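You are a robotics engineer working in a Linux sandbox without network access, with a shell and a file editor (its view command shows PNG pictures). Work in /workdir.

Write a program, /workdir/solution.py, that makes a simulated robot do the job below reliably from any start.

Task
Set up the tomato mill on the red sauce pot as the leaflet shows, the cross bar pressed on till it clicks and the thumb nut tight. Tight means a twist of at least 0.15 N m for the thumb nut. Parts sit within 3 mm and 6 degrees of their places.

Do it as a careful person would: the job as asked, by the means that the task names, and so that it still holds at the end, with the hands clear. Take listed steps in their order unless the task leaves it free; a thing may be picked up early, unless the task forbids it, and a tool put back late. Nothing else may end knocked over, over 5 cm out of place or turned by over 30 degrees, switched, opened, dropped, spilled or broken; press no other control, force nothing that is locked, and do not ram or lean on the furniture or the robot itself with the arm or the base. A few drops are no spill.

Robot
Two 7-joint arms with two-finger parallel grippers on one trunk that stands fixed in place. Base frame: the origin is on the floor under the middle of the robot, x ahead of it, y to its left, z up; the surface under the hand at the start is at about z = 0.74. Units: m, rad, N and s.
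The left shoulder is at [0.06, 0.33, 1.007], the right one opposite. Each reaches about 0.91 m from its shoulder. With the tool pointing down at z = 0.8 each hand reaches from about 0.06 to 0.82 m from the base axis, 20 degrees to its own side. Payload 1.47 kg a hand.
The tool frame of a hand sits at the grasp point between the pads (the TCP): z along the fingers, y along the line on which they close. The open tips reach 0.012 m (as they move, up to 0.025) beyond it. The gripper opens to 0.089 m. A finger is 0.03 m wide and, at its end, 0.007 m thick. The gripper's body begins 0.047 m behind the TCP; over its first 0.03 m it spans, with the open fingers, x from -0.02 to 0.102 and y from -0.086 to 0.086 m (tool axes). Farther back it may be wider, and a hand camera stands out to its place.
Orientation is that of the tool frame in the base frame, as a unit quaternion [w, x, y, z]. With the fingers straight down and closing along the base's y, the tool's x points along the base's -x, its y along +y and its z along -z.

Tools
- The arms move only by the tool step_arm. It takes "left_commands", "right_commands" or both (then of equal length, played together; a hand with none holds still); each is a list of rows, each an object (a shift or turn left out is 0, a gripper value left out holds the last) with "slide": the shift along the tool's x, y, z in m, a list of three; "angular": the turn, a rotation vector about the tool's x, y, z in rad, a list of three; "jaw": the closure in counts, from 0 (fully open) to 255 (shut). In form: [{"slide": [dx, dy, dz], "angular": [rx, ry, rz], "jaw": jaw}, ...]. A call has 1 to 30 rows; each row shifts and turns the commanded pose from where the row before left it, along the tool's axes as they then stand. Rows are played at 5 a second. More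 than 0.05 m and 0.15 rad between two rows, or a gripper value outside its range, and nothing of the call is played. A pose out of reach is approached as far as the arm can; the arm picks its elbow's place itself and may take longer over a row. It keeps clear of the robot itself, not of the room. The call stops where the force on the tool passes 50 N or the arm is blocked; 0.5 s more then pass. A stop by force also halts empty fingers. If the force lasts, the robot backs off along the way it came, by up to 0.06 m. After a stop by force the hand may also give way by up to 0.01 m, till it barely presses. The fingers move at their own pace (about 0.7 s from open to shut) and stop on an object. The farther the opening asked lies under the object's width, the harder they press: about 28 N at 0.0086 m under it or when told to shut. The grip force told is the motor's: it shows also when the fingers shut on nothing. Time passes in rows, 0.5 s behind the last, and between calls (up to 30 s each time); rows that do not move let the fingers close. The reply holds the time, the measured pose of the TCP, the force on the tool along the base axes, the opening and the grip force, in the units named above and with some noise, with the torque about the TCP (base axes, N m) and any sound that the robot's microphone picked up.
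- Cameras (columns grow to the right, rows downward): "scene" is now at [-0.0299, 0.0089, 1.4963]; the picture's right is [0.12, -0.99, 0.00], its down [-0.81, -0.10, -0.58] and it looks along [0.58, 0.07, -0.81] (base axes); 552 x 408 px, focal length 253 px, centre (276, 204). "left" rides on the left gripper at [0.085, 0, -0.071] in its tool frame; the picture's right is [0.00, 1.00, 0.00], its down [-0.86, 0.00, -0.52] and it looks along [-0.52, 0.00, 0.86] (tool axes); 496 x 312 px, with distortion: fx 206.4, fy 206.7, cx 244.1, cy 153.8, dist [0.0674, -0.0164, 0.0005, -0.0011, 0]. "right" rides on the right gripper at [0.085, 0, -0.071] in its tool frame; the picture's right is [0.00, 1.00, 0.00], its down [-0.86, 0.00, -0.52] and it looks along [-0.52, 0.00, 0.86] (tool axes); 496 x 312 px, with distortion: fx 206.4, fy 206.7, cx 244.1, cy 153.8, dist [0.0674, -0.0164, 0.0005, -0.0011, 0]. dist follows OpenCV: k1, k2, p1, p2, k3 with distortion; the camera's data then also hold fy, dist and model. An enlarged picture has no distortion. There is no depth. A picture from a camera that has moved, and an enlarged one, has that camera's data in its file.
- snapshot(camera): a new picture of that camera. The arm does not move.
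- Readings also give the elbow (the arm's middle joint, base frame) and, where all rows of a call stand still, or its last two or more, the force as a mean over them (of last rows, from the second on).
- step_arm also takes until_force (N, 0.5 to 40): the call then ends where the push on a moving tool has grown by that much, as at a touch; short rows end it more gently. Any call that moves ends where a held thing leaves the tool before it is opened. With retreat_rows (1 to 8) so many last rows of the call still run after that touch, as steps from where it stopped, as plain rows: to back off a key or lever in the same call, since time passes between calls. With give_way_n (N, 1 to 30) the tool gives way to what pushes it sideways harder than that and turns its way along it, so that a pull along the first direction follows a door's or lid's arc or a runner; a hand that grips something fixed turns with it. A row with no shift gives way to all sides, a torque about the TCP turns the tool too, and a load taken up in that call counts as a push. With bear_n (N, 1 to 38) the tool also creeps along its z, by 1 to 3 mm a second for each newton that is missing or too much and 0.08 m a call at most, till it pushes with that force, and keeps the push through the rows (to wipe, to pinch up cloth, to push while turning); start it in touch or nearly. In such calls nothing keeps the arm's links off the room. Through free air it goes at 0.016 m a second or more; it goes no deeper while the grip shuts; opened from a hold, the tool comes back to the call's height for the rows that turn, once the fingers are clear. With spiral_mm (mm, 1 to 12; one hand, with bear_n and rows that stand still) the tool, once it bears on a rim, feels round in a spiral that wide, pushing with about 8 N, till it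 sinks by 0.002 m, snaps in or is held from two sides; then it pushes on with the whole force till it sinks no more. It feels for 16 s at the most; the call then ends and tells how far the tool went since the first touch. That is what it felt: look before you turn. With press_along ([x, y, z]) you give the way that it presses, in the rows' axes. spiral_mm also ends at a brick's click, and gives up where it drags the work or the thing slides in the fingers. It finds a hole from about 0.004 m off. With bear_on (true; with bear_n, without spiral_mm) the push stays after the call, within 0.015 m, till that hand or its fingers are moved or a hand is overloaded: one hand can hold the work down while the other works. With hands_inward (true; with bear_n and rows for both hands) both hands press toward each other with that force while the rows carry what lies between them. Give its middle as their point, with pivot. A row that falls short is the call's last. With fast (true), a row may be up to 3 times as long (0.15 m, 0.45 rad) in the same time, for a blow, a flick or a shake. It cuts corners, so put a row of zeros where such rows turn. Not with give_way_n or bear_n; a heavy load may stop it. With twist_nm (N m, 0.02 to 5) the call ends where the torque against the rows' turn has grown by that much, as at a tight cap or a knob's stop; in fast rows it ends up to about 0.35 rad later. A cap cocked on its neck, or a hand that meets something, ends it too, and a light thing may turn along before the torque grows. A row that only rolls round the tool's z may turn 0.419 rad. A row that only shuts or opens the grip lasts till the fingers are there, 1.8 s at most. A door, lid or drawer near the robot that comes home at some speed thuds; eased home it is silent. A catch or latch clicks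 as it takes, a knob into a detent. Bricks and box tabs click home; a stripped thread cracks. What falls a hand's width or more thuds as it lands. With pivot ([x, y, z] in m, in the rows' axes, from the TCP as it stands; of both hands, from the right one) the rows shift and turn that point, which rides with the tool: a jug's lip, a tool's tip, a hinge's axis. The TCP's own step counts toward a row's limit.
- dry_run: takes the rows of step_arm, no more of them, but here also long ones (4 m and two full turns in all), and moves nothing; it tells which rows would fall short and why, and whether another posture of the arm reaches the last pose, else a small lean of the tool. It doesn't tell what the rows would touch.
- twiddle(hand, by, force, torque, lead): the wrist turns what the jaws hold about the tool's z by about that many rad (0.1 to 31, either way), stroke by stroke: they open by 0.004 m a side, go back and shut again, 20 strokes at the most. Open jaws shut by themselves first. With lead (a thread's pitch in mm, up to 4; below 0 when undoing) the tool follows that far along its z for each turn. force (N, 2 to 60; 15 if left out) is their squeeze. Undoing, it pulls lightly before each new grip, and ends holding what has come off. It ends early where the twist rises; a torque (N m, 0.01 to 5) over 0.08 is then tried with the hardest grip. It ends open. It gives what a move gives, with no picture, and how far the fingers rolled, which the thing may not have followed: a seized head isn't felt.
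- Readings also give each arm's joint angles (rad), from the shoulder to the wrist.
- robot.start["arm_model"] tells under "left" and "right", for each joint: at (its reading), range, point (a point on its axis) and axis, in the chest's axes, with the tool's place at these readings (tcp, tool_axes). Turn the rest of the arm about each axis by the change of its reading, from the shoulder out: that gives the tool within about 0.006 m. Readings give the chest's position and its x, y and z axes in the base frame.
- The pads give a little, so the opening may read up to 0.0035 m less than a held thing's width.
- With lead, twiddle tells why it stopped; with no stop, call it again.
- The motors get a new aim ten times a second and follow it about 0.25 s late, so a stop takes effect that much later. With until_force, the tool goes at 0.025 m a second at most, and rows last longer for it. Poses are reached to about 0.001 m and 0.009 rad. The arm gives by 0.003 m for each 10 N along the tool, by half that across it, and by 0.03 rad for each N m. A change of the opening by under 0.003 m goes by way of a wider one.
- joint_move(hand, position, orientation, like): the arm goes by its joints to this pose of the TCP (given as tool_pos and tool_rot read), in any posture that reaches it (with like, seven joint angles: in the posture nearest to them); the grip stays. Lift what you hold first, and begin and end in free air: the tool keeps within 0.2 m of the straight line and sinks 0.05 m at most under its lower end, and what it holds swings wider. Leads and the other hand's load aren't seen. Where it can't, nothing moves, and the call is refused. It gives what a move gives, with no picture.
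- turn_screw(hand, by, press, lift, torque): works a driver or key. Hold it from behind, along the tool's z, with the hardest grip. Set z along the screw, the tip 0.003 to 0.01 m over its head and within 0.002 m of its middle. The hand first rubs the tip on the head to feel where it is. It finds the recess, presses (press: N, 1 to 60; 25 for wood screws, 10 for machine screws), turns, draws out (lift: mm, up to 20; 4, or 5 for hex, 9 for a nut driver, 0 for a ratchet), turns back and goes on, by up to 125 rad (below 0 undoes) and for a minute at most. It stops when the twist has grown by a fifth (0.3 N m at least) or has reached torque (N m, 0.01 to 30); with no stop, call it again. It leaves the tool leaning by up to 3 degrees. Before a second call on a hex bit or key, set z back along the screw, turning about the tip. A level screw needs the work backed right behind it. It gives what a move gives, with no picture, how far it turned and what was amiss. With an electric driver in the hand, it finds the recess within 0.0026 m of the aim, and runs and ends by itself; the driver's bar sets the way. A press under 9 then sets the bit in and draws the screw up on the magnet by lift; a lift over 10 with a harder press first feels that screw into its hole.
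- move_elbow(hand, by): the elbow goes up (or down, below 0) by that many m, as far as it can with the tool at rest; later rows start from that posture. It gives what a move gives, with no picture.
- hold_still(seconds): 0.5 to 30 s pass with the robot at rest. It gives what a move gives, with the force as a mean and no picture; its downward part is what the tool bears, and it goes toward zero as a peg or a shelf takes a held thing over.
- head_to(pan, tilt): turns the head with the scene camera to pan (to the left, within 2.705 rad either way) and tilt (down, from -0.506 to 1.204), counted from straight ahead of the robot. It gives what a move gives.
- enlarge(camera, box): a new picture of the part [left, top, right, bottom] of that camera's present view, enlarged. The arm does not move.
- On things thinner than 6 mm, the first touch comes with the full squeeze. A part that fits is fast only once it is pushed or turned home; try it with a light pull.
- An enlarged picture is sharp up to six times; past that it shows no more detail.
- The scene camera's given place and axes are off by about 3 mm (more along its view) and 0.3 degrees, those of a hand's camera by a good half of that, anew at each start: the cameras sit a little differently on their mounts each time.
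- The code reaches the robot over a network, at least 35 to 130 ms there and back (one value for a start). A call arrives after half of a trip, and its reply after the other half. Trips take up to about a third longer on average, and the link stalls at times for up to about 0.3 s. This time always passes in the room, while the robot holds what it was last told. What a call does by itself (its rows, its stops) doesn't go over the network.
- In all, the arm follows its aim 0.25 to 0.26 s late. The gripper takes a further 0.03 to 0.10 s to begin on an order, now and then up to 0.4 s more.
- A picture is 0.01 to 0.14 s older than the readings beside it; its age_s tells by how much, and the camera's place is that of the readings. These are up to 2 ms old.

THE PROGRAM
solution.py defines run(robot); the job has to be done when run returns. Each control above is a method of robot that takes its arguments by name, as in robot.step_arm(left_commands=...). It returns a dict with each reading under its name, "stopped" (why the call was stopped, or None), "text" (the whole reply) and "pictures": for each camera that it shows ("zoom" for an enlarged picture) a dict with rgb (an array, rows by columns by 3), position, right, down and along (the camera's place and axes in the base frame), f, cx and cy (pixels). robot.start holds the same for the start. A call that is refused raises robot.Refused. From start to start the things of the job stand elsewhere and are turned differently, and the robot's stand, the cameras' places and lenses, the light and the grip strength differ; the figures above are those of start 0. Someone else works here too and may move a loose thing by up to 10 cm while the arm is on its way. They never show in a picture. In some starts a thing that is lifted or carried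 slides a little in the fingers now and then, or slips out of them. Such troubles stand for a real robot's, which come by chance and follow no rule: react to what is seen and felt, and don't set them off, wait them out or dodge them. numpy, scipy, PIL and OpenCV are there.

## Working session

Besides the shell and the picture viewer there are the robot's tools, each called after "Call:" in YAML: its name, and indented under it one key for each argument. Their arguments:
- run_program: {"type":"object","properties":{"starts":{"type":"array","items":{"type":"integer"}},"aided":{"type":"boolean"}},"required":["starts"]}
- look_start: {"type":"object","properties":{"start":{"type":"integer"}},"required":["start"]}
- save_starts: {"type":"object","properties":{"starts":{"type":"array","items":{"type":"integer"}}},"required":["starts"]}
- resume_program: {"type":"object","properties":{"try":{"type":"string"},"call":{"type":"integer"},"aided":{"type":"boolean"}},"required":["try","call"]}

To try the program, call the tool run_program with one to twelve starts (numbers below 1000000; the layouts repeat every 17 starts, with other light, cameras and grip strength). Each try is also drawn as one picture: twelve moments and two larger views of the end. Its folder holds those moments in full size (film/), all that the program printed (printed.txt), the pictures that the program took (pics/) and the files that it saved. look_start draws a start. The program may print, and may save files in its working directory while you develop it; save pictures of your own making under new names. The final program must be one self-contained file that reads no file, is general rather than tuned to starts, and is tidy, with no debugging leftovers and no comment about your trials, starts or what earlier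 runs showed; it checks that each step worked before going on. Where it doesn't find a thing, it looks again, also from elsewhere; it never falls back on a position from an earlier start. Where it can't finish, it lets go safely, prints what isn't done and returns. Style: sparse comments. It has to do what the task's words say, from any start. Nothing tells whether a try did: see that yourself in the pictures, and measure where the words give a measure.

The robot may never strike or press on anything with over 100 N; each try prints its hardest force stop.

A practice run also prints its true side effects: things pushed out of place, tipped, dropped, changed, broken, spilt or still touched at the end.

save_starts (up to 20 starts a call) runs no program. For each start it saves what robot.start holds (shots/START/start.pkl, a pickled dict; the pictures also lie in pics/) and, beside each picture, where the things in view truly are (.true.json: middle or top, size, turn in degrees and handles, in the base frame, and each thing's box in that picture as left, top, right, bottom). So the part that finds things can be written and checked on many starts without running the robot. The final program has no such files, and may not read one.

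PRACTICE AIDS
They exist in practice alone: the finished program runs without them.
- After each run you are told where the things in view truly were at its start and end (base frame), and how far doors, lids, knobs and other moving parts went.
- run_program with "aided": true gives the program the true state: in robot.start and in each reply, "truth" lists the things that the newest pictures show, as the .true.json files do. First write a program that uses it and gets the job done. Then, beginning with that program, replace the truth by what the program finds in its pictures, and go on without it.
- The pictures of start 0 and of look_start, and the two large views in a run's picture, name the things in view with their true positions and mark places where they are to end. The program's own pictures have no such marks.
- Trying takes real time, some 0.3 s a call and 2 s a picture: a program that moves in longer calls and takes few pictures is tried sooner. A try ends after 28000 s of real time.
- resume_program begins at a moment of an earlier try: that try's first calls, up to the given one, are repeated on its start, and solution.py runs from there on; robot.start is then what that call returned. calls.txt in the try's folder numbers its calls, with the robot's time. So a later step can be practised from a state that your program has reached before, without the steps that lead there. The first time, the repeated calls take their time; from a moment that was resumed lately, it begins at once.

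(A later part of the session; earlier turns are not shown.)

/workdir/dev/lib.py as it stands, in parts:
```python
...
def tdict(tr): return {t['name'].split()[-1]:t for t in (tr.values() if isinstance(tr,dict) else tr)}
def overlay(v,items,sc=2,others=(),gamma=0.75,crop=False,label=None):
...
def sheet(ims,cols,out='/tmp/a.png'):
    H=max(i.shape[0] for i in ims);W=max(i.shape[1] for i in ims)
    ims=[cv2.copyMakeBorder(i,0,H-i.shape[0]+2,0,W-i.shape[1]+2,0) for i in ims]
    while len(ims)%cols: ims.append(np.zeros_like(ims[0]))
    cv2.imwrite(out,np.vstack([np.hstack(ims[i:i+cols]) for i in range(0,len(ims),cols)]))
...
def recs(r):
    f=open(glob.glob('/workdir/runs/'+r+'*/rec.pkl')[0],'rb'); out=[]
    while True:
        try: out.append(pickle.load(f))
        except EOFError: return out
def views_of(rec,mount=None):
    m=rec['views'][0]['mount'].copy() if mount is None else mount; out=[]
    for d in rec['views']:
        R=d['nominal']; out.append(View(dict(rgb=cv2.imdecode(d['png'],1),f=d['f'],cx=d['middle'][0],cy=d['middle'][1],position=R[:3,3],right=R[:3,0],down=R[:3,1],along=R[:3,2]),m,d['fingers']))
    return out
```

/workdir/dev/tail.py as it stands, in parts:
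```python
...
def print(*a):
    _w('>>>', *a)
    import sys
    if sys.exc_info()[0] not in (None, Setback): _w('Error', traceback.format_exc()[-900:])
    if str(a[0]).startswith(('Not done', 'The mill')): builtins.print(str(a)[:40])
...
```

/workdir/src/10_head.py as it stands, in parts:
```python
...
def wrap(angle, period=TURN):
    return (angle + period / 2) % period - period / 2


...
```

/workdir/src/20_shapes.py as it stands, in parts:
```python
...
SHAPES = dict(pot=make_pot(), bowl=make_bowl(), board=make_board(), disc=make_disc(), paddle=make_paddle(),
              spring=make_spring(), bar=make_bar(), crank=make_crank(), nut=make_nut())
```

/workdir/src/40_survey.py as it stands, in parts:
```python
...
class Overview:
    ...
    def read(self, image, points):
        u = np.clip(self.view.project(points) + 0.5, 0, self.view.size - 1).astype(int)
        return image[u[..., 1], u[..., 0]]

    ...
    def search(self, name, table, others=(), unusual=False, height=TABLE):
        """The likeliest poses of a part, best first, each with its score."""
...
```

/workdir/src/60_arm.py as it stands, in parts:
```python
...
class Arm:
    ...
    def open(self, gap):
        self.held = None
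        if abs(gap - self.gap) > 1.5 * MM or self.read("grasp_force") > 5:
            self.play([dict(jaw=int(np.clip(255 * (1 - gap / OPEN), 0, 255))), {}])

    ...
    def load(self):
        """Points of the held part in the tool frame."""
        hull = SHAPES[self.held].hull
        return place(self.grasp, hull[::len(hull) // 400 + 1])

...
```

View /tmp/a.png

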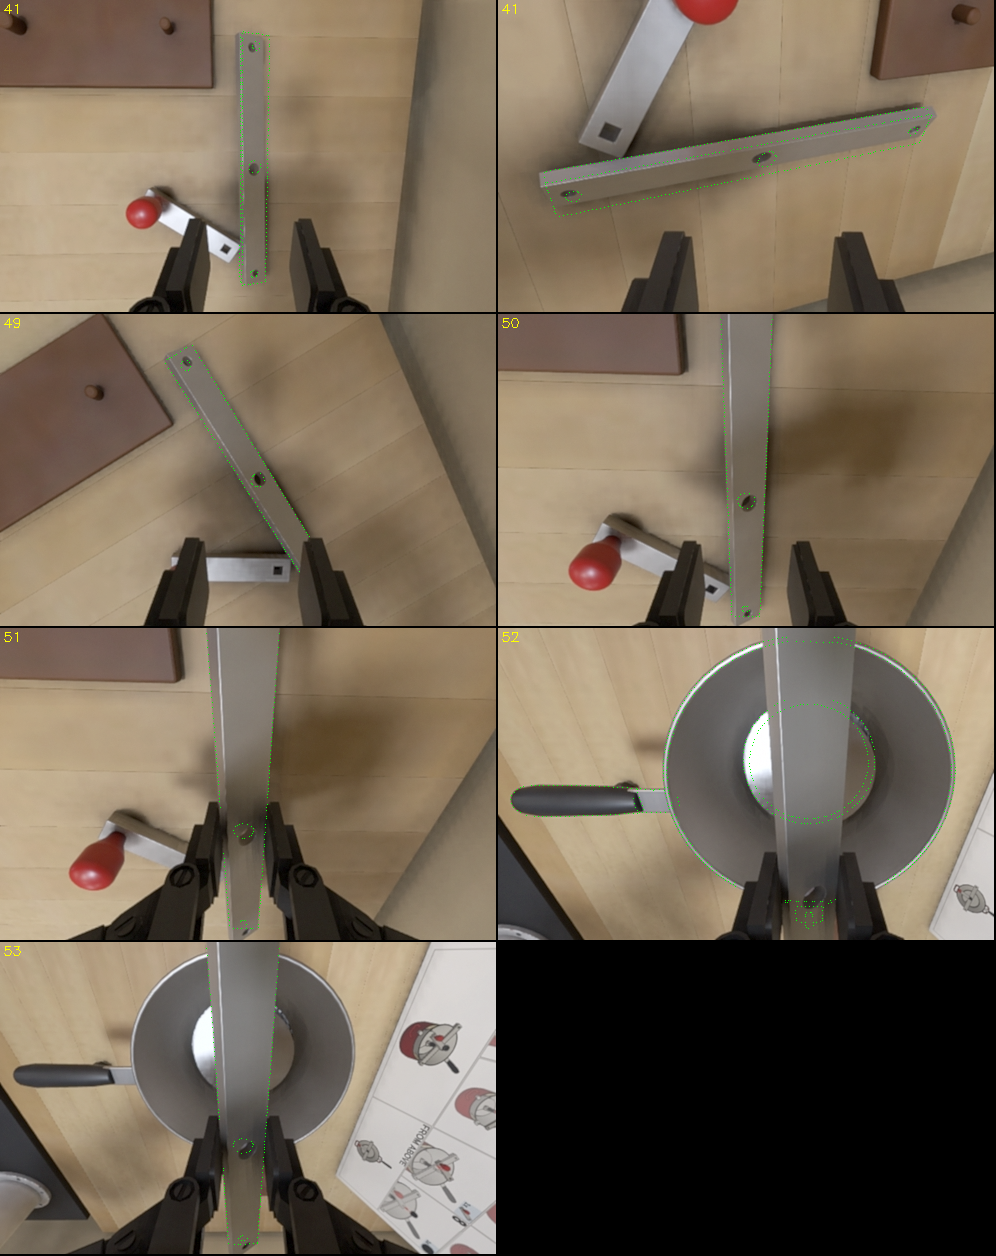

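```bash
cd /workdir; cat > /tmp/t.py <<'E'
exec(open('/workdir/dev/lib.py').read())
import re
for f in sorted(glob.glob('runs/04[0]*/log.txt')+glob.glob('runs/038*/log.txt')):
    k=int(re.search(r'start(\d+)',f).group(1)); m=re.search(r'board \((.*?),(.*?),(.*?)\) y(\S+)',open(f).read())
    t=[tdict(json.load(open(g)) if isinstance(json.load(open(g)),list) else json.load(open(g))['things']) for g in glob.glob('shots/%d/pics/*.true.json'%(k%17))]
    t=[d['board'] for d in t if 'board' in d]
    if m and t: print(k,k%17,np.round([float(m.group(1))-t[0]['centre'][0]*1000,float(m.group(2))-t[0]['centre'][1]*1000,wrap(float(m.group(4))-t[0]['yaw'],360)],1),end=' | ')
R=recs('040_start246'); ims=[]
for i in (26,27):
    rec=R[i]
    for v in views_of(rec): ims.append(overlay(v,[(SHAPES[n],rec['things'][n]) for n in ('board','bar')]+[(SHAPES['spring'],rec['T'])],1,label=str(i)))
sheet(ims,2)
E
rm -f /tmp/a.png; python3 /tmp/t.py
```

```text
220 16 [ 1.9 -1.8 -0.5] | 224 3 [ 1.4 -5.8  0. ] | 225 4 [-3.5 -0.2  0.1] | 227 6 [-0.2 -2.4 -0.2] | 228 7 [-2.5  2.3  0.1] | 229 8 [-7.6  0.5 -0.7] | 231 10 [ 2.4 -2.1 -0.2] | 241 3 [-7.4  1.4 -0.1] | 242 4 [-4.3  1.6  0.3] | 244 6 [ 17.9 -10.4   0.2] | 245 7 [ 9. -1.  0.] | 246 8 [-5.4  7.3  0. ] | 248 10 [-3.1 -4.6  0.4] | 251 13 [-3.7 -3.2  0.5] | 
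```

View /tmp/a.png

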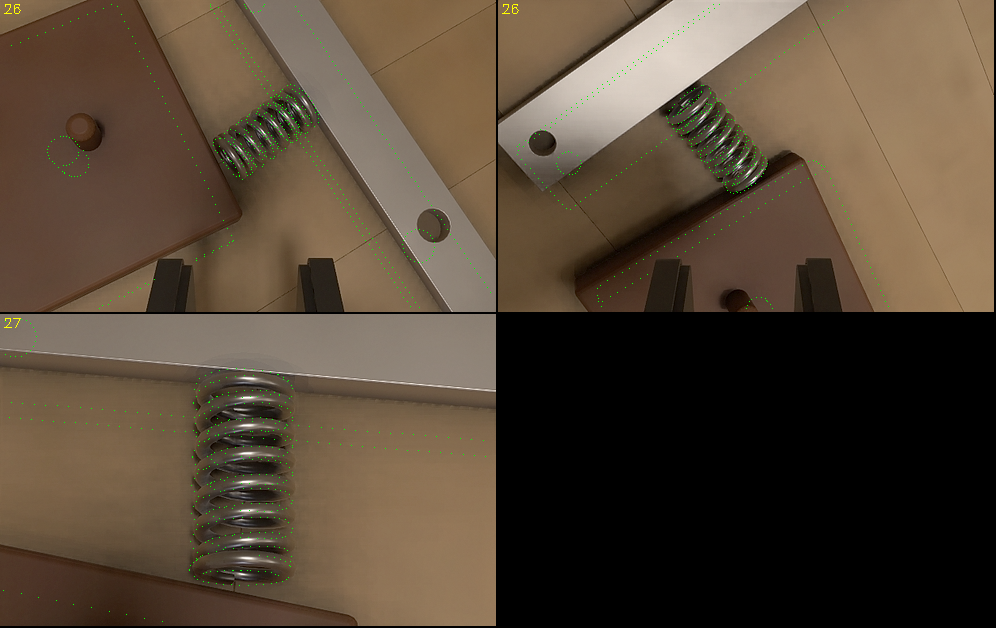

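```bash
cd /workdir; wc -l src/*; cat src/80_job.py
```

```text
   109 src/10_head.py
   192 src/20_shapes.py
   236 src/30_vision.py
   187 src/40_survey.py
   194 src/50_room.py
   191 src/60_arm.py
   294 src/70_scene.py
   519 src/80_job.py
    10 src/90_run.py
  1932 total
# ---------------------------------------------------------------- the job

ORDER = ("bowl", "disc", "paddle", "spring", "bar", "crank", "nut")
REACH = 0.67
TWIST = 0.25

# For each part: what it sits on, and in how many ways round. Then, in mm: its height over that thing's foot;
# how far over its seat it arrives, and is lined up; how far short of its seat it may be let go; its play.
SEATS = dict(bowl=("pot", 2, 64, 65, 15, 6, 3), disc=("bowl", 12, 4, 105, 10, 4, 2), paddle=("disc", 12, 3, 95, 24, 5, 1),
             spring=("paddle", 12, 46, 100, 79, 30, 1), bar=("bowl", 2, 84, 68, 48, 9, 0.6),
             crank=("paddle", 4, 95, 50, 30, 4, 0.6), nut=("paddle", 12, 113, 35, 12, 3, 0.6))


class Job(Scene):
    """The steps of the job. unsure is set while the mill may have been shifted unseen."""

    def __init__(self, robot):
        super().__init__(robot)
        self.unsure, self.mishaps = False, (Setback, robot.Refused, ValueError, LookupError)

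    def seats(self, name):
        """The poses in which the part belongs on what has been set up so far."""
        base, ways, height = SEATS[name][:3]
        T = self.things[base]
        p = place(T, height * MM * Z)
        if "paddle" in self.fitted and name != "bowl":
            p[:2] = place(self.things["paddle"], 0.11 * Z)[:2]
        yaws = bearing(T[:, 0]) + around(ways) + (TURN / 4 if name == "bar" else 0)
        if name == "bowl":
            towards = self.things[name][:3, 0] if name in self.fitted else [-1, 0.5, 0]
            yaws = [yaws[np.argmax(heading(yaws) @ towards)]]
        drops = (0, 0.02) if name == "spring" else (0,)
        return [frame(p + drop * Z, rot(yaw * Z)) for drop in drops for yaw in yaws]

    def rests(self, arm, name, R=np.eye(3), spare=0):
        """Poses for the part, tipped by R, on a free and handy spot of the table, and on so many less handy ones."""
        obstacles, hull = self.obstacles(name), SHAPES[name].hull @ R.T
        spots = grid(np.arange(self.table[0] + 0.08, 0.7, 0.03), np.arange(self.wall + 0.17, self.table[2] - 0.13, 0.03),
                     [TABLE - hull[:, 2].min()])
        out = norm((spots - arm.chain.shoulder)[:, :2])
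        costs = (ramp(obstacles.room(spots, TABLE + 0.03), 0.14, 0.04) + ramp(abs(out - 0.45), 0.1, 0.25)
                 + 0.5 * norm((spots - self.things[name][:3, 3])[:, :2]))
        ranked = []
        for yaw in np.pi + spread(1.2, 0.4) if name == "bowl" else around(8):
            points = spots[:, None] + hull[::len(hull) // 60] @ rot(yaw * Z).T
            free = np.minimum(obstacles.room(points), points[..., 0] - self.table[0]).min(1)
            cost = costs + 2 * ramp(free, 0.04, 0.01) + 9 * (free < 0.01)
            for _ in range(1 + spare):
                spot = spots[cost.argmin()]
                ranked.append((cost.min(), frame(spot, rot(yaw * Z) @ R)))
                cost = cost + 9 * (norm(spots - spot) < 0.08)
        return [T for cost, T in ranked if cost < min(entry[0] for entry in ranked) + 0.7 + 0.4 * spare]

    def stopovers(self, arm, name):
        """Sets of poses in which to put the part down for a new grip.

        Upright is best; next comes lying where it can be had better; last, tipped so that it topples when let go.
        """
        upright = self.rests(arm, name, spare=3)
        yield self.rests(arm, name)
        yield upright
        T = self.things[name]
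        if lean(T) > 1 and name != "bar":
            overturned = lean(T) > 2.3
            lying = self.rests(arm, name, rot(X * TURN / 4) if overturned else T[:3, :3], 2)
            for P in sorted(lying, key=lambda P: P[:3, 2] @ unit(P[:3, 3] - arm.chain.shoulder))[:12]:
                if self.fitting_hold(arm, name, P) or self.plan(arm, name, self.holds(arm, name, P, True), upright, 0.06):
                    yield [shifted(P @ spin(roll), 0.01 * Z) for roll in around(24)] if overturned and name == "nut" else [P]
        if lean(T) > 0.5 or aloft(name, T):
            R = rot(X * TURN / 4) if name == "bar" else T[:3, :3]
            for angle in (30, -30) + (150, -150) * (name == "bar") + (0,) * int(aloft(name, T)):
                yield self.rests(arm, name, rot(angle * DEG * unit(R[:, 0] * [1, 1, 0])) @ R, 3)

    def setting(self, arm, grasp, width, goals, rise, obstacles):
        """The goal at which a part held like that is best set down: (cost, goal, joint angles over it), or None."""
        lowest = min((goal[2, 3] for goal in goals), default=0)
        goals = [goal for goal in goals if goal[2, :3] @ grasp[2, :3] < 0.1 and abs(goal[2, :3] @ grasp[1, :3]) < 0.6]
        options = [(50 * (goal[2, 3] - lowest), [shifted(goal, h * Z) @ inv(grasp) for h in (lowest + rise - goal[2, 3], 0)],
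                    width + 0.01) for goal in goals]
        return next(((cost, goals[i], q) for cost, i, q in arm.choose(options, obstacles)), None)

    def holds(self, arm, name, T, makeshift=False):
        """The best ways to pick the part up at T: each a cost, and what grasp() needs to know."""
        obstacles, hull, options, details = self.obstacles(name), SHAPES[name].hull, [], []
        for alias in aliases(name, T):
            for cost, P, width in grips(name, alias, makeshift):
                for extra, gap in ((0.7, width + 0.007), (0, width + 0.014)):
                    if obstacles.of_hand(P, gap) > 50:
                        break
                    if hand_gaps(P, gap, place(alias, hull)).min() > 0.5 * MM:
                        options.append((cost + extra, [P @ frame(-0.07 * Z), P, shifted(P, 0.03 * Z)], gap))
                        details.append((alias, inv(P) @ alias, width, gap))
        return [(cost, (*details[i], q)) for cost, i, q in arm.choose(options, obstacles, 40)]

    def plan(self, arm, name, holds, goals, rise):
        """The best of the holds that also serves to set the part down at one of the goals, or None."""
        obstacles, best, least = self.obstacles(name), None, np.inf
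        for cost, hold in holds:
            setting = cost < least - 0.5 and self.setting(arm, *hold[1:3], goals, rise, obstacles)
            if setting and cost + setting[0] < least:
                best, least = hold, cost + setting[0]
        return best

    def fitting_hold(self, arm, name, T):
        return self.plan(arm, name, self.holds(arm, name, T), self.seats(name), SEATS[name][3] * MM)

    def grasp(self, arm, name, views, T, grasp, width, gap, q):
        """Closes the hand on the part at T, after a last look that it is still there."""
        shape, others = SHAPES[name], self.neighbours(name, T)
        self.things[name] = T
        arm.open(gap)
        arm.travel(T @ inv(grasp) @ frame(-0.07 * Z), q, self.obstacles())
        views = views + [arm.photo(place(T, shape.hull), 0.008)]
        T = fit(views, shape, *settled(name, T), others, reaches=(2, 1, 0.8))
        shares = agreement(views, shape, T, others)
        if shares[-1] < 0.45 * shares[:-1].mean():
            raise Setback(f"the {name} has been moved")
        goal = T @ inv(grasp)
        arm.slide(goal @ frame(-0.07 * Z), still=0)
        if not arm.slide(goal, step=0.005, until_force=5):
            arm.slide(shifted(goal, MM * Z), step=0.002, until_force=5)
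        if norm((arm.pose - goal)[:3, 3]) > 0.003:
            raise Setback(f"the hand met something on its way to the {name}")
        grasp = inv(arm.pose) @ T
        grasp[1, 3] -= (inv(arm.pose) @ goal)[1, 3]
        arm.shut()
        if not 0.6 * width < arm.gap < width + 0.004:
            raise Setback(f"the hand did not get hold of the {name}")
        self.things[name] = T
        arm.held, arm.grasp, arm.width = name, grasp, width

    def way_out(self, arm, name):
        """The straight move that takes the held part out of the mill and past most of what is in its way."""
        obstacles, hull = self.obstacles(name), place(arm.pose, arm.load())
        rise = max(SEATS[name][3] * MM, TABLE + 0.155 - hull[:, 2].min())
        ways = [rise * R[2] / R[2, 2] for R in [np.eye(3)] + tipped(15, 8) + tipped(30, 12) + tipped(45, 12)]

        def cost(way):
            steps = np.linspace(0.1, 1, 16)[:, None] * way
            hand = max(obstacles.of_hand(shifted(arm.pose, step), arm.gap) for step in steps)
            return 30 * ramp(obstacles.gaps(hull + steps[:, None], 0.01), 0.004, 0.001).mean(1).max() + hand + norm(way) / rise

        return min(ways, key=cost)

    def pick(self, arm, name, views, hold):
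        self.grasp(arm, name, views, *hold)
        if not aloft(name, self.things[name]):
            arm.shift(0.03 * Z, step=0.006)
        elif not arm.shift(self.way_out(arm, name), step=0.005, until_force=9 if name == "bowl" else 5):
            self.release(arm, 0.08)
            raise Setback(f"the {name} is stuck")
        arm.taken = arm.aim, arm.read("joint angles")

    def release(self, arm, rise):
        """Lets go, and draws the fingers up along their own faces."""
        self.things[arm.held] = arm.pose @ arm.grasp
        arm.open(arm.width + 0.012)
        across = arm.pose[:3, 1]
        arm.shift(rise * unit(Z - across[2] * across), step=0.012)

    def put_down(self, arm, depth):
        """Lowers the held part until it touches, and lets go."""
        if arm.shift((0.015 - depth) * Z, step=0.005, until_force=5):
            arm.shift(-0.026 * Z, step=0.0015, until_force=4)
        self.release(arm, 0.07)

    def set_aside(self, arm, goals=()):
        """Puts the held part down at one of the goals, or on another free spot, or else back where it was."""
        obstacles = self.obstacles(arm.held)
        setting = (self.setting(arm, arm.grasp, arm.width, goals, 0.06, obstacles)
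                   or self.setting(arm, arm.grasp, arm.width, self.rests(arm, arm.held, spare=3), 0.06, obstacles))
        stop = (shifted(setting[1], 0.06 * Z) @ inv(arm.grasp), setting[2]) if setting else arm.taken
        arm.travel(*stop, obstacles)
        self.put_down(arm, 0.06)

    def rake(self, arm, name):
        """Draws a part that cannot be gripped where it lies out into the open, with the finger tips."""
        T, obstacles, rests = self.things[name], self.obstacles(name), self.rests(arm, name)
        hull, middle = place(T, SHAPES[name].hull), place(T, SHAPES[name].centre) * [1, 1, 0]
        level, gap = hull[:, 2].min() + 0.0025, min(0.3 * SHAPES[name].radius, 0.03)
        options, moves = [], []
        for length, angle in product((0.035, 0.06), around(24)):
            way = heading(angle)
            if way @ (rests[0][:3, 3] - T[:3, 3]) < 0 or obstacles.gaps(hull[::10] + length * way + 0.005 * Z).min() < 0.004:
                continue
            met = hull[abs((hull - middle) @ np.cross(Z, way)) < gap / 2 + 0.01]
            for tilt, flip in product(np.array([20, 30, 45]) * DEG, around(2)):
                behind = ((met - middle) @ way - (met[:, 2] - level).clip(0) * np.tan(tilt)).min() - 0.0025
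                P = frame(middle + behind * way + level * Z, pointing(angle + np.pi, tilt)) @ frame([PAD, 0, -TIP]) @ spin(flip)
                options.append((tilt + 10 * length, [shifted(P, 0.06 * Z), P, shifted(P, (length + 0.003) * way)], gap))
                moves.append(length * way)
        for _, i, q in arm.choose(options, obstacles, 6):
            if self.plan(arm, name, self.holds(arm, name, shifted(T, moves[i]), True), rests, 0.06):
                above, first, last = options[i][1]
                arm.open(gap)
                arm.travel(above, q, self.obstacles())
                if not arm.slide(first, step=0.005, until_force=4):
                    raise Setback(f"the fingers did not get behind the {name}")
                arm.slide(last, step=0.004, until_force=12)
                self.things[name] = shifted(T, moves[i])
                arm.shift(0.05 * Z)
                return
        del self.things[name]
        raise Setback(f"the {name} lies where the hand cannot get at it")

    def relay(self, hand, arm, name, views):
        """Lets that hand move the part to where the arm can grip it better; tells whether it could."""
        holds = self.holds(hand, name, self.things[name], True)
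        for goals in self.stopovers(arm, name) if holds else []:
            hold = self.plan(hand, name, holds, goals, 0.06)
            if hold:
                self.use(hand)
                self.pick(hand, name, views, hold)
                self.set_aside(hand, goals)
                return True
        return False

    def fetch(self, arm, name):
        """Picks the part up in a grip fit for its seat; first moves it to where that can be had, if need be."""
        for _ in range(5):
            views = self.locate(arm, name)
            if self.seated(name) and (name != "bar" or arm.snapped):
                return
            hold = self.fitting_hold(arm, name, self.things[name])
            if hold:
                self.pick(arm, name, views, hold)
                return self.look_in_hand(arm)
            if not any(self.relay(hand, arm, name, views) for hand in (arm, self.other(arm))):
                self.rake(arm, name)
        raise Setback(f"no good grip was found on the {name}")

    def insert(self, arm, goal, slack, play, tries):
        """Lowers the tool to goal in small steps, and tells whether it got there.

        Each time the part catches, the likeliest spot beside is tried.
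        """
        spots = grid(spread(5 * play, play / 2), spread(5 * play, play / 2), [0])
        likely = (1 + (norm(spots) / (2 * play)) ** 2) ** -2.0
        spot = here = goal[:3, 3] * [1, 1, 0]
        ledge, free = np.inf, arm.read("mean force")
        while tries:
            push, height = arm.read("wrist_force") - free, arm.pose[2, 3] - goal[2, 3]
            pressing = push[2] > 2.5 + abs(free[2])
            if height < slack and (pressing or arm.aim[2, 3] < goal[2, 3] - 3.9 * MM):
                return True
            if pressing:
                if height < ledge - 0.003:
                    chance, ledge, centre = likely, height, spot
                chance = chance * (1 - 0.9 * np.exp(-0.5 * (norm(spots + centre - here) / play) ** 2))
                spot, tries = centre + spots[chance.argmax()], tries - 1
                arm.shift((arm.pose[2, 3] + 0.004 - arm.aim[2, 3]) * Z, still=0)
                arm.shift(spot - here - 1.5 * MM * Z, still=0)
            else:
                here = arm.pose[:3, 3] * [1, 1, 0]
                spot = here + 2 * give(push) if give(push).any() else spot
                arm.shift(0.5 * (spot - here) - (1.4 if min(height, abs(height - ledge)) < 0.003 else 2.5) * MM * Z, still=0)
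        return False

    def click(self, arm):
        """Presses the bar onto the pins, giving way to them; tells whether it was heard to snap on."""
        for _ in range(20):
            if not arm.snapped:
                push, turn = arm.read("wrist_force"), arm.read("wrist_torque")[2]
                P = shifted(arm.aim, give(push) - 1.2 * MM * (push[2] < 14) * Z)
                arm.slide(frame(P[:3, 3], rot(0.045 * turn * (abs(turn) > 0.05) * Z) @ P[:3, :3]))
        return arm.snapped

    def turn_over(self):
        """Passes the bar on edge to the left hand, which lays it down other side up."""
        giver, taker, obstacles = self.right, self.left, self.obstacles("bar")
        self.things["bar"] = giver.pose @ giver.grasp
        gap, rests = giver.width + 0.02, self.rests(giver, "bar", spare=3)
        grasps = [spin(flip) @ giver.grasp @ frame(x * X) for flip in around(2) for x in (0.05, -0.05)]
        poses = [frame(spot, rot(roll * Y) @ rot(X * TURN / 4)) for spot in grid((0.36, 0.44), spread(0.1, 0.1), [1.12])
                 for roll in around(8)]
        offers = [(-obstacles.room(T[:3, 3], 0.8), [T @ inv(giver.grasp)], giver.gap) for T in poses]
        for (_, i, q), grasp in product(giver.choose(offers, obstacles, 12), grasps):
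            P = aliases("bar", poses[i])[1] @ inv(grasp)
            ranked = taker.choose([(0, [P @ frame(-0.07 * Z), P], gap)], obstacles)
            if ranked and self.setting(taker, grasp, giver.width, rests, 0.06, obstacles):
                giver.travel(offers[i][1][0], q, obstacles)
                self.look_in_hand(giver)
                T = aliases("bar", giver.pose @ giver.grasp)[1]
                self.grasp(taker, "bar", [giver.photo(place(T, SHAPES["bar"].hull), 0.01)], T, grasp, giver.width, gap, ranked[0][2])
                giver.open(gap)
                giver.slide(giver.aim @ frame(-0.07 * Z))
                self.use(taker)
                return self.set_aside(taker, rests)

    def check_base(self, arm, name):
        """Looks at what the held part goes onto; gives the move by which that has been shifted since it was measured."""
        base = "pot" if name == "bowl" else "bowl"
        shape, T = SHAPES[base], self.things[base]
        views = [arm.photo(place(T, shape.hull), 0.015)]
        others = [(SHAPES[name], arm.pose @ arm.grasp)] + [(SHAPES[part], self.things[part]) for part in self.fitted[1:]]
        starts = [T] + scan(views, shape, turned(base, T), grid(spread(0.016, 0.002), spread(0.016, 0.002), [0]), 0.002, 2)
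        fits = [fit(views, shape, P, [0.005, 0.005, 0.0003, 0.002, 0.002, 0.1], others) for P in starts]
        seen = max(fits, key=lambda P: agreement(views, shape, P, others)[0] + 0.025 * (P is fits[0]))
        if agreement(views, shape, seen, others)[0] < 0.33:
            raise Setback(f"the {base} has been moved")
        way, turn = (seen - T)[:3, 3] * [1, 1, 0], rotvec(seen @ inv(T))[2]
        move = nudge(T, way, turn) if norm(way) > 0.002 or abs(turn) > 1.5 * DEG else np.eye(4)
        self.things.update({part: move @ self.things[part] for part in self.fitted or [base]})
        return move

    def put_on(self, arm, name):
        rise, entry, slack, play = np.array(SEATS[name][3:]) * MM
        obstacles, self.unsure = self.obstacles(name), name != "bowl"
        setting = self.setting(arm, arm.grasp, arm.width, self.seats(name), rise, obstacles)
        if not setting:
            raise Setback(f"the {name} cannot be brought to its place as it is held")
        _, seat, q = setting

        def tool(height):
            return shifted(seat, height * Z) @ inv(arm.grasp)

        arm.travel(tool(rise), q, obstacles)
        del self.things[name]
        for tries in (10, 24):
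            seat = self.check_base(arm, name) @ seat
            self.look_in_hand(arm)
            arm.slide(tool(rise), still=0)
            if not arm.slide(tool(entry), step=0.005, until_force=5):
                arm.shift(0.005 * Z)
            self.look_in_hand(arm)
            arm.slide(tool(entry), still=3)
            arm.snapped = False
            if self.insert(arm, tool(0), slack, play, tries):
                break
            arm.shift((tool(rise)[2, 3] - arm.aim[2, 3]) * Z, step=0.005)
        else:
            raise Setback(f"the {name} does not go into its place")
        if name == "bar" and not self.click(arm):
            arm.shift((tool(rise)[2, 3] - arm.aim[2, 3]) * Z, step=0.005)
            self.turn_over()
            raise Setback("the bar did not click on")
        self.release(arm, tool(rise)[2, 3] - arm.aim[2, 3])
        self.things[name] = seat

    def seated(self, name):
        T, seat = self.things[name], self.seats(name)[0]
        off, high, leaning = dict(bowl=(9, 2, 1.6), disc=(4, 4, 4), paddle=(4, 4, 4), bar=(3, 2.5, 8)).get(name, (5, 4, 12))
        if name == "bowl" and abs(wrap(bearing(T[:, 0]) - bearing(seat[:, 0]), np.pi)) > 15 * DEG:
            return False
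        return norm((T - seat)[:2, 3]) < off * MM and -0.008 < T[2, 3] - seat[2, 3] < high * MM and lean(T) < leaning * DEG

    def verify(self, arm, name):
        """Looks that the part sits well, and measures anew what the next part goes onto."""
        self.inspect(arm, name, *dict(disc=["bowl"], spring=["paddle", "bowl"], bar=["paddle"], crank=["paddle"]).get(name, []))
        if not self.seated(name):
            raise Setback(f"the {name} does not sit in its place")

    def drag(self, arm, name, views, goal):
        """Grips a thing and slides it to goal, with all that hangs on it."""
        T = self.things[name]
        move, way = goal @ inv(T), unit((goal - T)[:3, 3])
        found = grips(name, T, True)
        options = [(cost + 3 * abs(P[:3, 0] @ way), [P @ frame(-0.07 * Z), P, move @ P, shifted(move @ P, 0.06 * Z)], width + 0.016)
                   for cost, P, width in found]
        ranked = arm.choose(options, self.obstacles(name))
        if not ranked:
            raise Setback(f"the {name} cannot be gripped to move it")
        _, i, q = ranked[0]
        self.grasp(arm, name, views, T, inv(found[i][1]) @ T, found[i][2], options[i][2], q)
        goal = move @ self.things[name] @ inv(arm.grasp)
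        if arm.slide(goal, step=0.005, until_force=20):
            arm.steer(goal[:3, 3])
        self.release(arm, 0.06)

    def bring_pot(self):
        """Draws the pot nearer if the right hand could not work over it."""
        for _ in range(3):
            views = self.locate(self.left, "pot")
            T, obstacles = self.things["pot"], self.obstacles("pot")
            if norm((T[:3, 3] - self.right.chain.shoulder)[:2]) < REACH:
                return
            moves = grid(spread(0.24, 0.01), spread(0.24, 0.01), [0])
            out = norm((T[:3, 3] + moves - self.right.chain.shoulder)[:, :2])
            moves = moves[(out < REACH - 0.008) & (out > REACH - 0.03)]
            hull = place(T, SHAPES["pot"].hull[::12])
            free = np.min([obstacles.room(hull + share * moves[:, None]).min(1) for share in (0.33, 0.67, 1)], axis=0)
            move = moves[np.argmin(norm(moves) + 0.1 * ramp(free, 0.03, 0.005) + (free < 0.005))]
            self.drag(self.left, "pot", views, shifted(T, move))
        raise Setback("the pot is out of reach")

    def find_mill(self):
        """Finds the bowl on the pot; the pot and what has been fitted are where it has taken them."""
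        before = self.things["bowl"]
        carried = {name: self.things.pop(name) for name in ["pot"] + self.fitted[1:]}
        try:
            self.locate(self.right, "bowl")
        finally:
            move = self.things.setdefault("bowl", before) @ inv(before)
            self.things.update({name: move @ T for name, T in carried.items()})
        try:
            self.inspect(self.right, self.fitted[-1], *{"paddle"} & set(self.fitted[:-1]))
        except Setback as setback:
            print(f"{setback}: something may have fallen on it")

    def install(self, name):
        arm = self.left if name == "bowl" else self.right
        if name == "bowl" or not arm.mount.any():
            self.locate(arm, "bowl")
        if name == "bowl" and not aloft(name, self.things[name]):
            self.bring_pot()
        elif self.unsure:
            self.find_mill()
        self.unsure = False
        self.fetch(arm, name)
        if arm.held:
            self.put_on(arm, name)
            self.verify(arm, name)
        self.unsure = False
        self.fitted.append(name)

    def over_nut(self):
        """Brings the open right hand down round the nut."""
        arm, obstacles = self.right, self.obstacles("nut")
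        spot = self.things["nut"][:3, 3] + (TIP + 0.0045) * Z
        outward = bearing(spot - arm.chain.shoulder)
        options = [(abs(a), [frame(spot + h * Z, pointing(outward + a)) for h in (0.035, 0)], 0.04) for a in spread(1.5, 0.5)]
        ranked = arm.choose(options, obstacles)
        if not ranked:
            raise Setback("the nut is out of reach")
        above, down = options[ranked[0][1]][1]
        arm.open(0.04)
        arm.travel(above, ranked[0][2], self.obstacles())
        if not arm.slide(down, step=0.005, until_force=5):
            raise Setback("the hand met something on its way to the nut")

    def block_crank(self):
        """Holds the shut left fingers in the knob's way, so that the paddle cannot turn with the nut."""
        arm, obstacles = self.left, self.obstacles(beside=self.right)
        centre = place(self.things["paddle"], 0.129 * Z)
        options = []
        for angle, tilt in product(around(24), (85, 70)):
            P = frame(centre + 0.07 * heading(angle), pointing(angle + np.pi, tilt * DEG)) @ frame(-TIP * Z)
            options.append((abs(wrap(angle - 2.1)) + (tilt < 80), [P @ frame(-0.06 * Z), P], 0))
        ranked = arm.choose(options, obstacles)
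        if not ranked:
            raise Setback("the left hand cannot get at the crank")
        before, post = options[ranked[0][1]][1]
        arm.shut()
        arm.travel(before, ranked[0][2], obstacles)
        if not arm.slide(post, step=0.005, until_force=4):
            raise Setback("the left hand met something on its way to the crank")
        return before

    def tighten(self):
        self.use(self.right)
        self.over_nut()
        before, tight = self.block_crank(), False
        for _ in range(6):
            reply = self.right.call("twiddle", hand="right", by=12, lead=1, torque=TWIST)
            self.right.aim = self.right.pose
            tight = "torque asked for" in str(reply["stopped"])
            if tight:
                break
        self.right.open(0.04)
        self.right.shift(0.04 * Z)
        knob = bearing((before - self.things["paddle"])[:3, 3]) + 0.27
        self.left.slide(before, step=0.01)
        turn = spin(knob - bearing(self.things["crank"][:, 0]))
        self.things["paddle"] = self.things["paddle"] @ turn
        self.things["crank"] = frame(place(self.things["paddle"], 0.095 * Z), rot(knob * Z))
        self.things["nut"] = frame(place(self.things["paddle"], 0.107 * Z))
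        self.inspect(self.right, "crank", "nut")
        if not tight or self.things["nut"][2, 3] > TABLE + HOOKED + 0.1165 or lean(self.things["crank"]) > 4 * DEG:
            raise Setback("the nut is not tight")

    def centre(self):
        """Sees that the mill stands true on the pot; if not, moves it by the bar."""
        for tolerance in (1.0, 1.2, 1.6, 2.0):
            views = self.inspect(self.right, "pot", "bowl", "bar")
            seat, bowl = self.seats("bowl")[0], self.things["bowl"]
            miss, turn = (seat - bowl)[:3, 3] * [1, 1, 0], rotvec(seat @ inv(bowl))[2]
            if norm(miss) < tolerance * MM and abs(turn) < 3.5 * DEG:
                return
            moved = {name: nudge(bowl, miss, turn) @ self.things[name] for name in self.fitted}
            self.drag(self.right, "bar", views, moved["bar"])
            self.things.update(moved)
        raise Setback("the mill does not stay in the middle of the pot")

    def back_off(self, arm):
        """Frees the hand and takes it clear of the work."""
        if arm.held in ("pot", *self.fitted) or not arm.held and arm.read("grasp_force") > 5 and arm.gap > 0.002:
            arm.open(arm.gap + 0.012)
        try:
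            if arm.pose[2, 3] < 1.0:
                arm.aim = arm.pose
                sideways = arm.pose[2, 2] > -0.4 and not arm.held
                arm.shift(-0.06 * arm.pose[:3, 2] if sideways else np.clip(0.985 - arm.pose[2, 3], 0.02, 0.13) * Z, step=0.008)
            if arm.held:
                self.things[arm.held] = arm.pose @ arm.grasp
                self.set_aside(arm)
        except self.mishaps as mishap:
            print(f"setback: {mishap}")
            if arm.held:
                self.put_down(arm, arm.pose[2, 3] - TABLE)

    def persist(self, step, *arguments):
        """Does a step, starting it afresh after each setback; tells whether it got done."""
        for _ in range(5):
            try:
                step(*arguments)
                return True
            except self.mishaps as mishap:
                print(f"setback: {mishap}")
            for arm in (self.right, self.left):
                with suppress(*self.mishaps):
                    self.back_off(arm)
        return False


def give(push):
    """The sideways shift that takes a push off the tool."""
    return 0.15 * MM * push * [1, 1, 0] * (norm(push[:2]) > 1.3)
```

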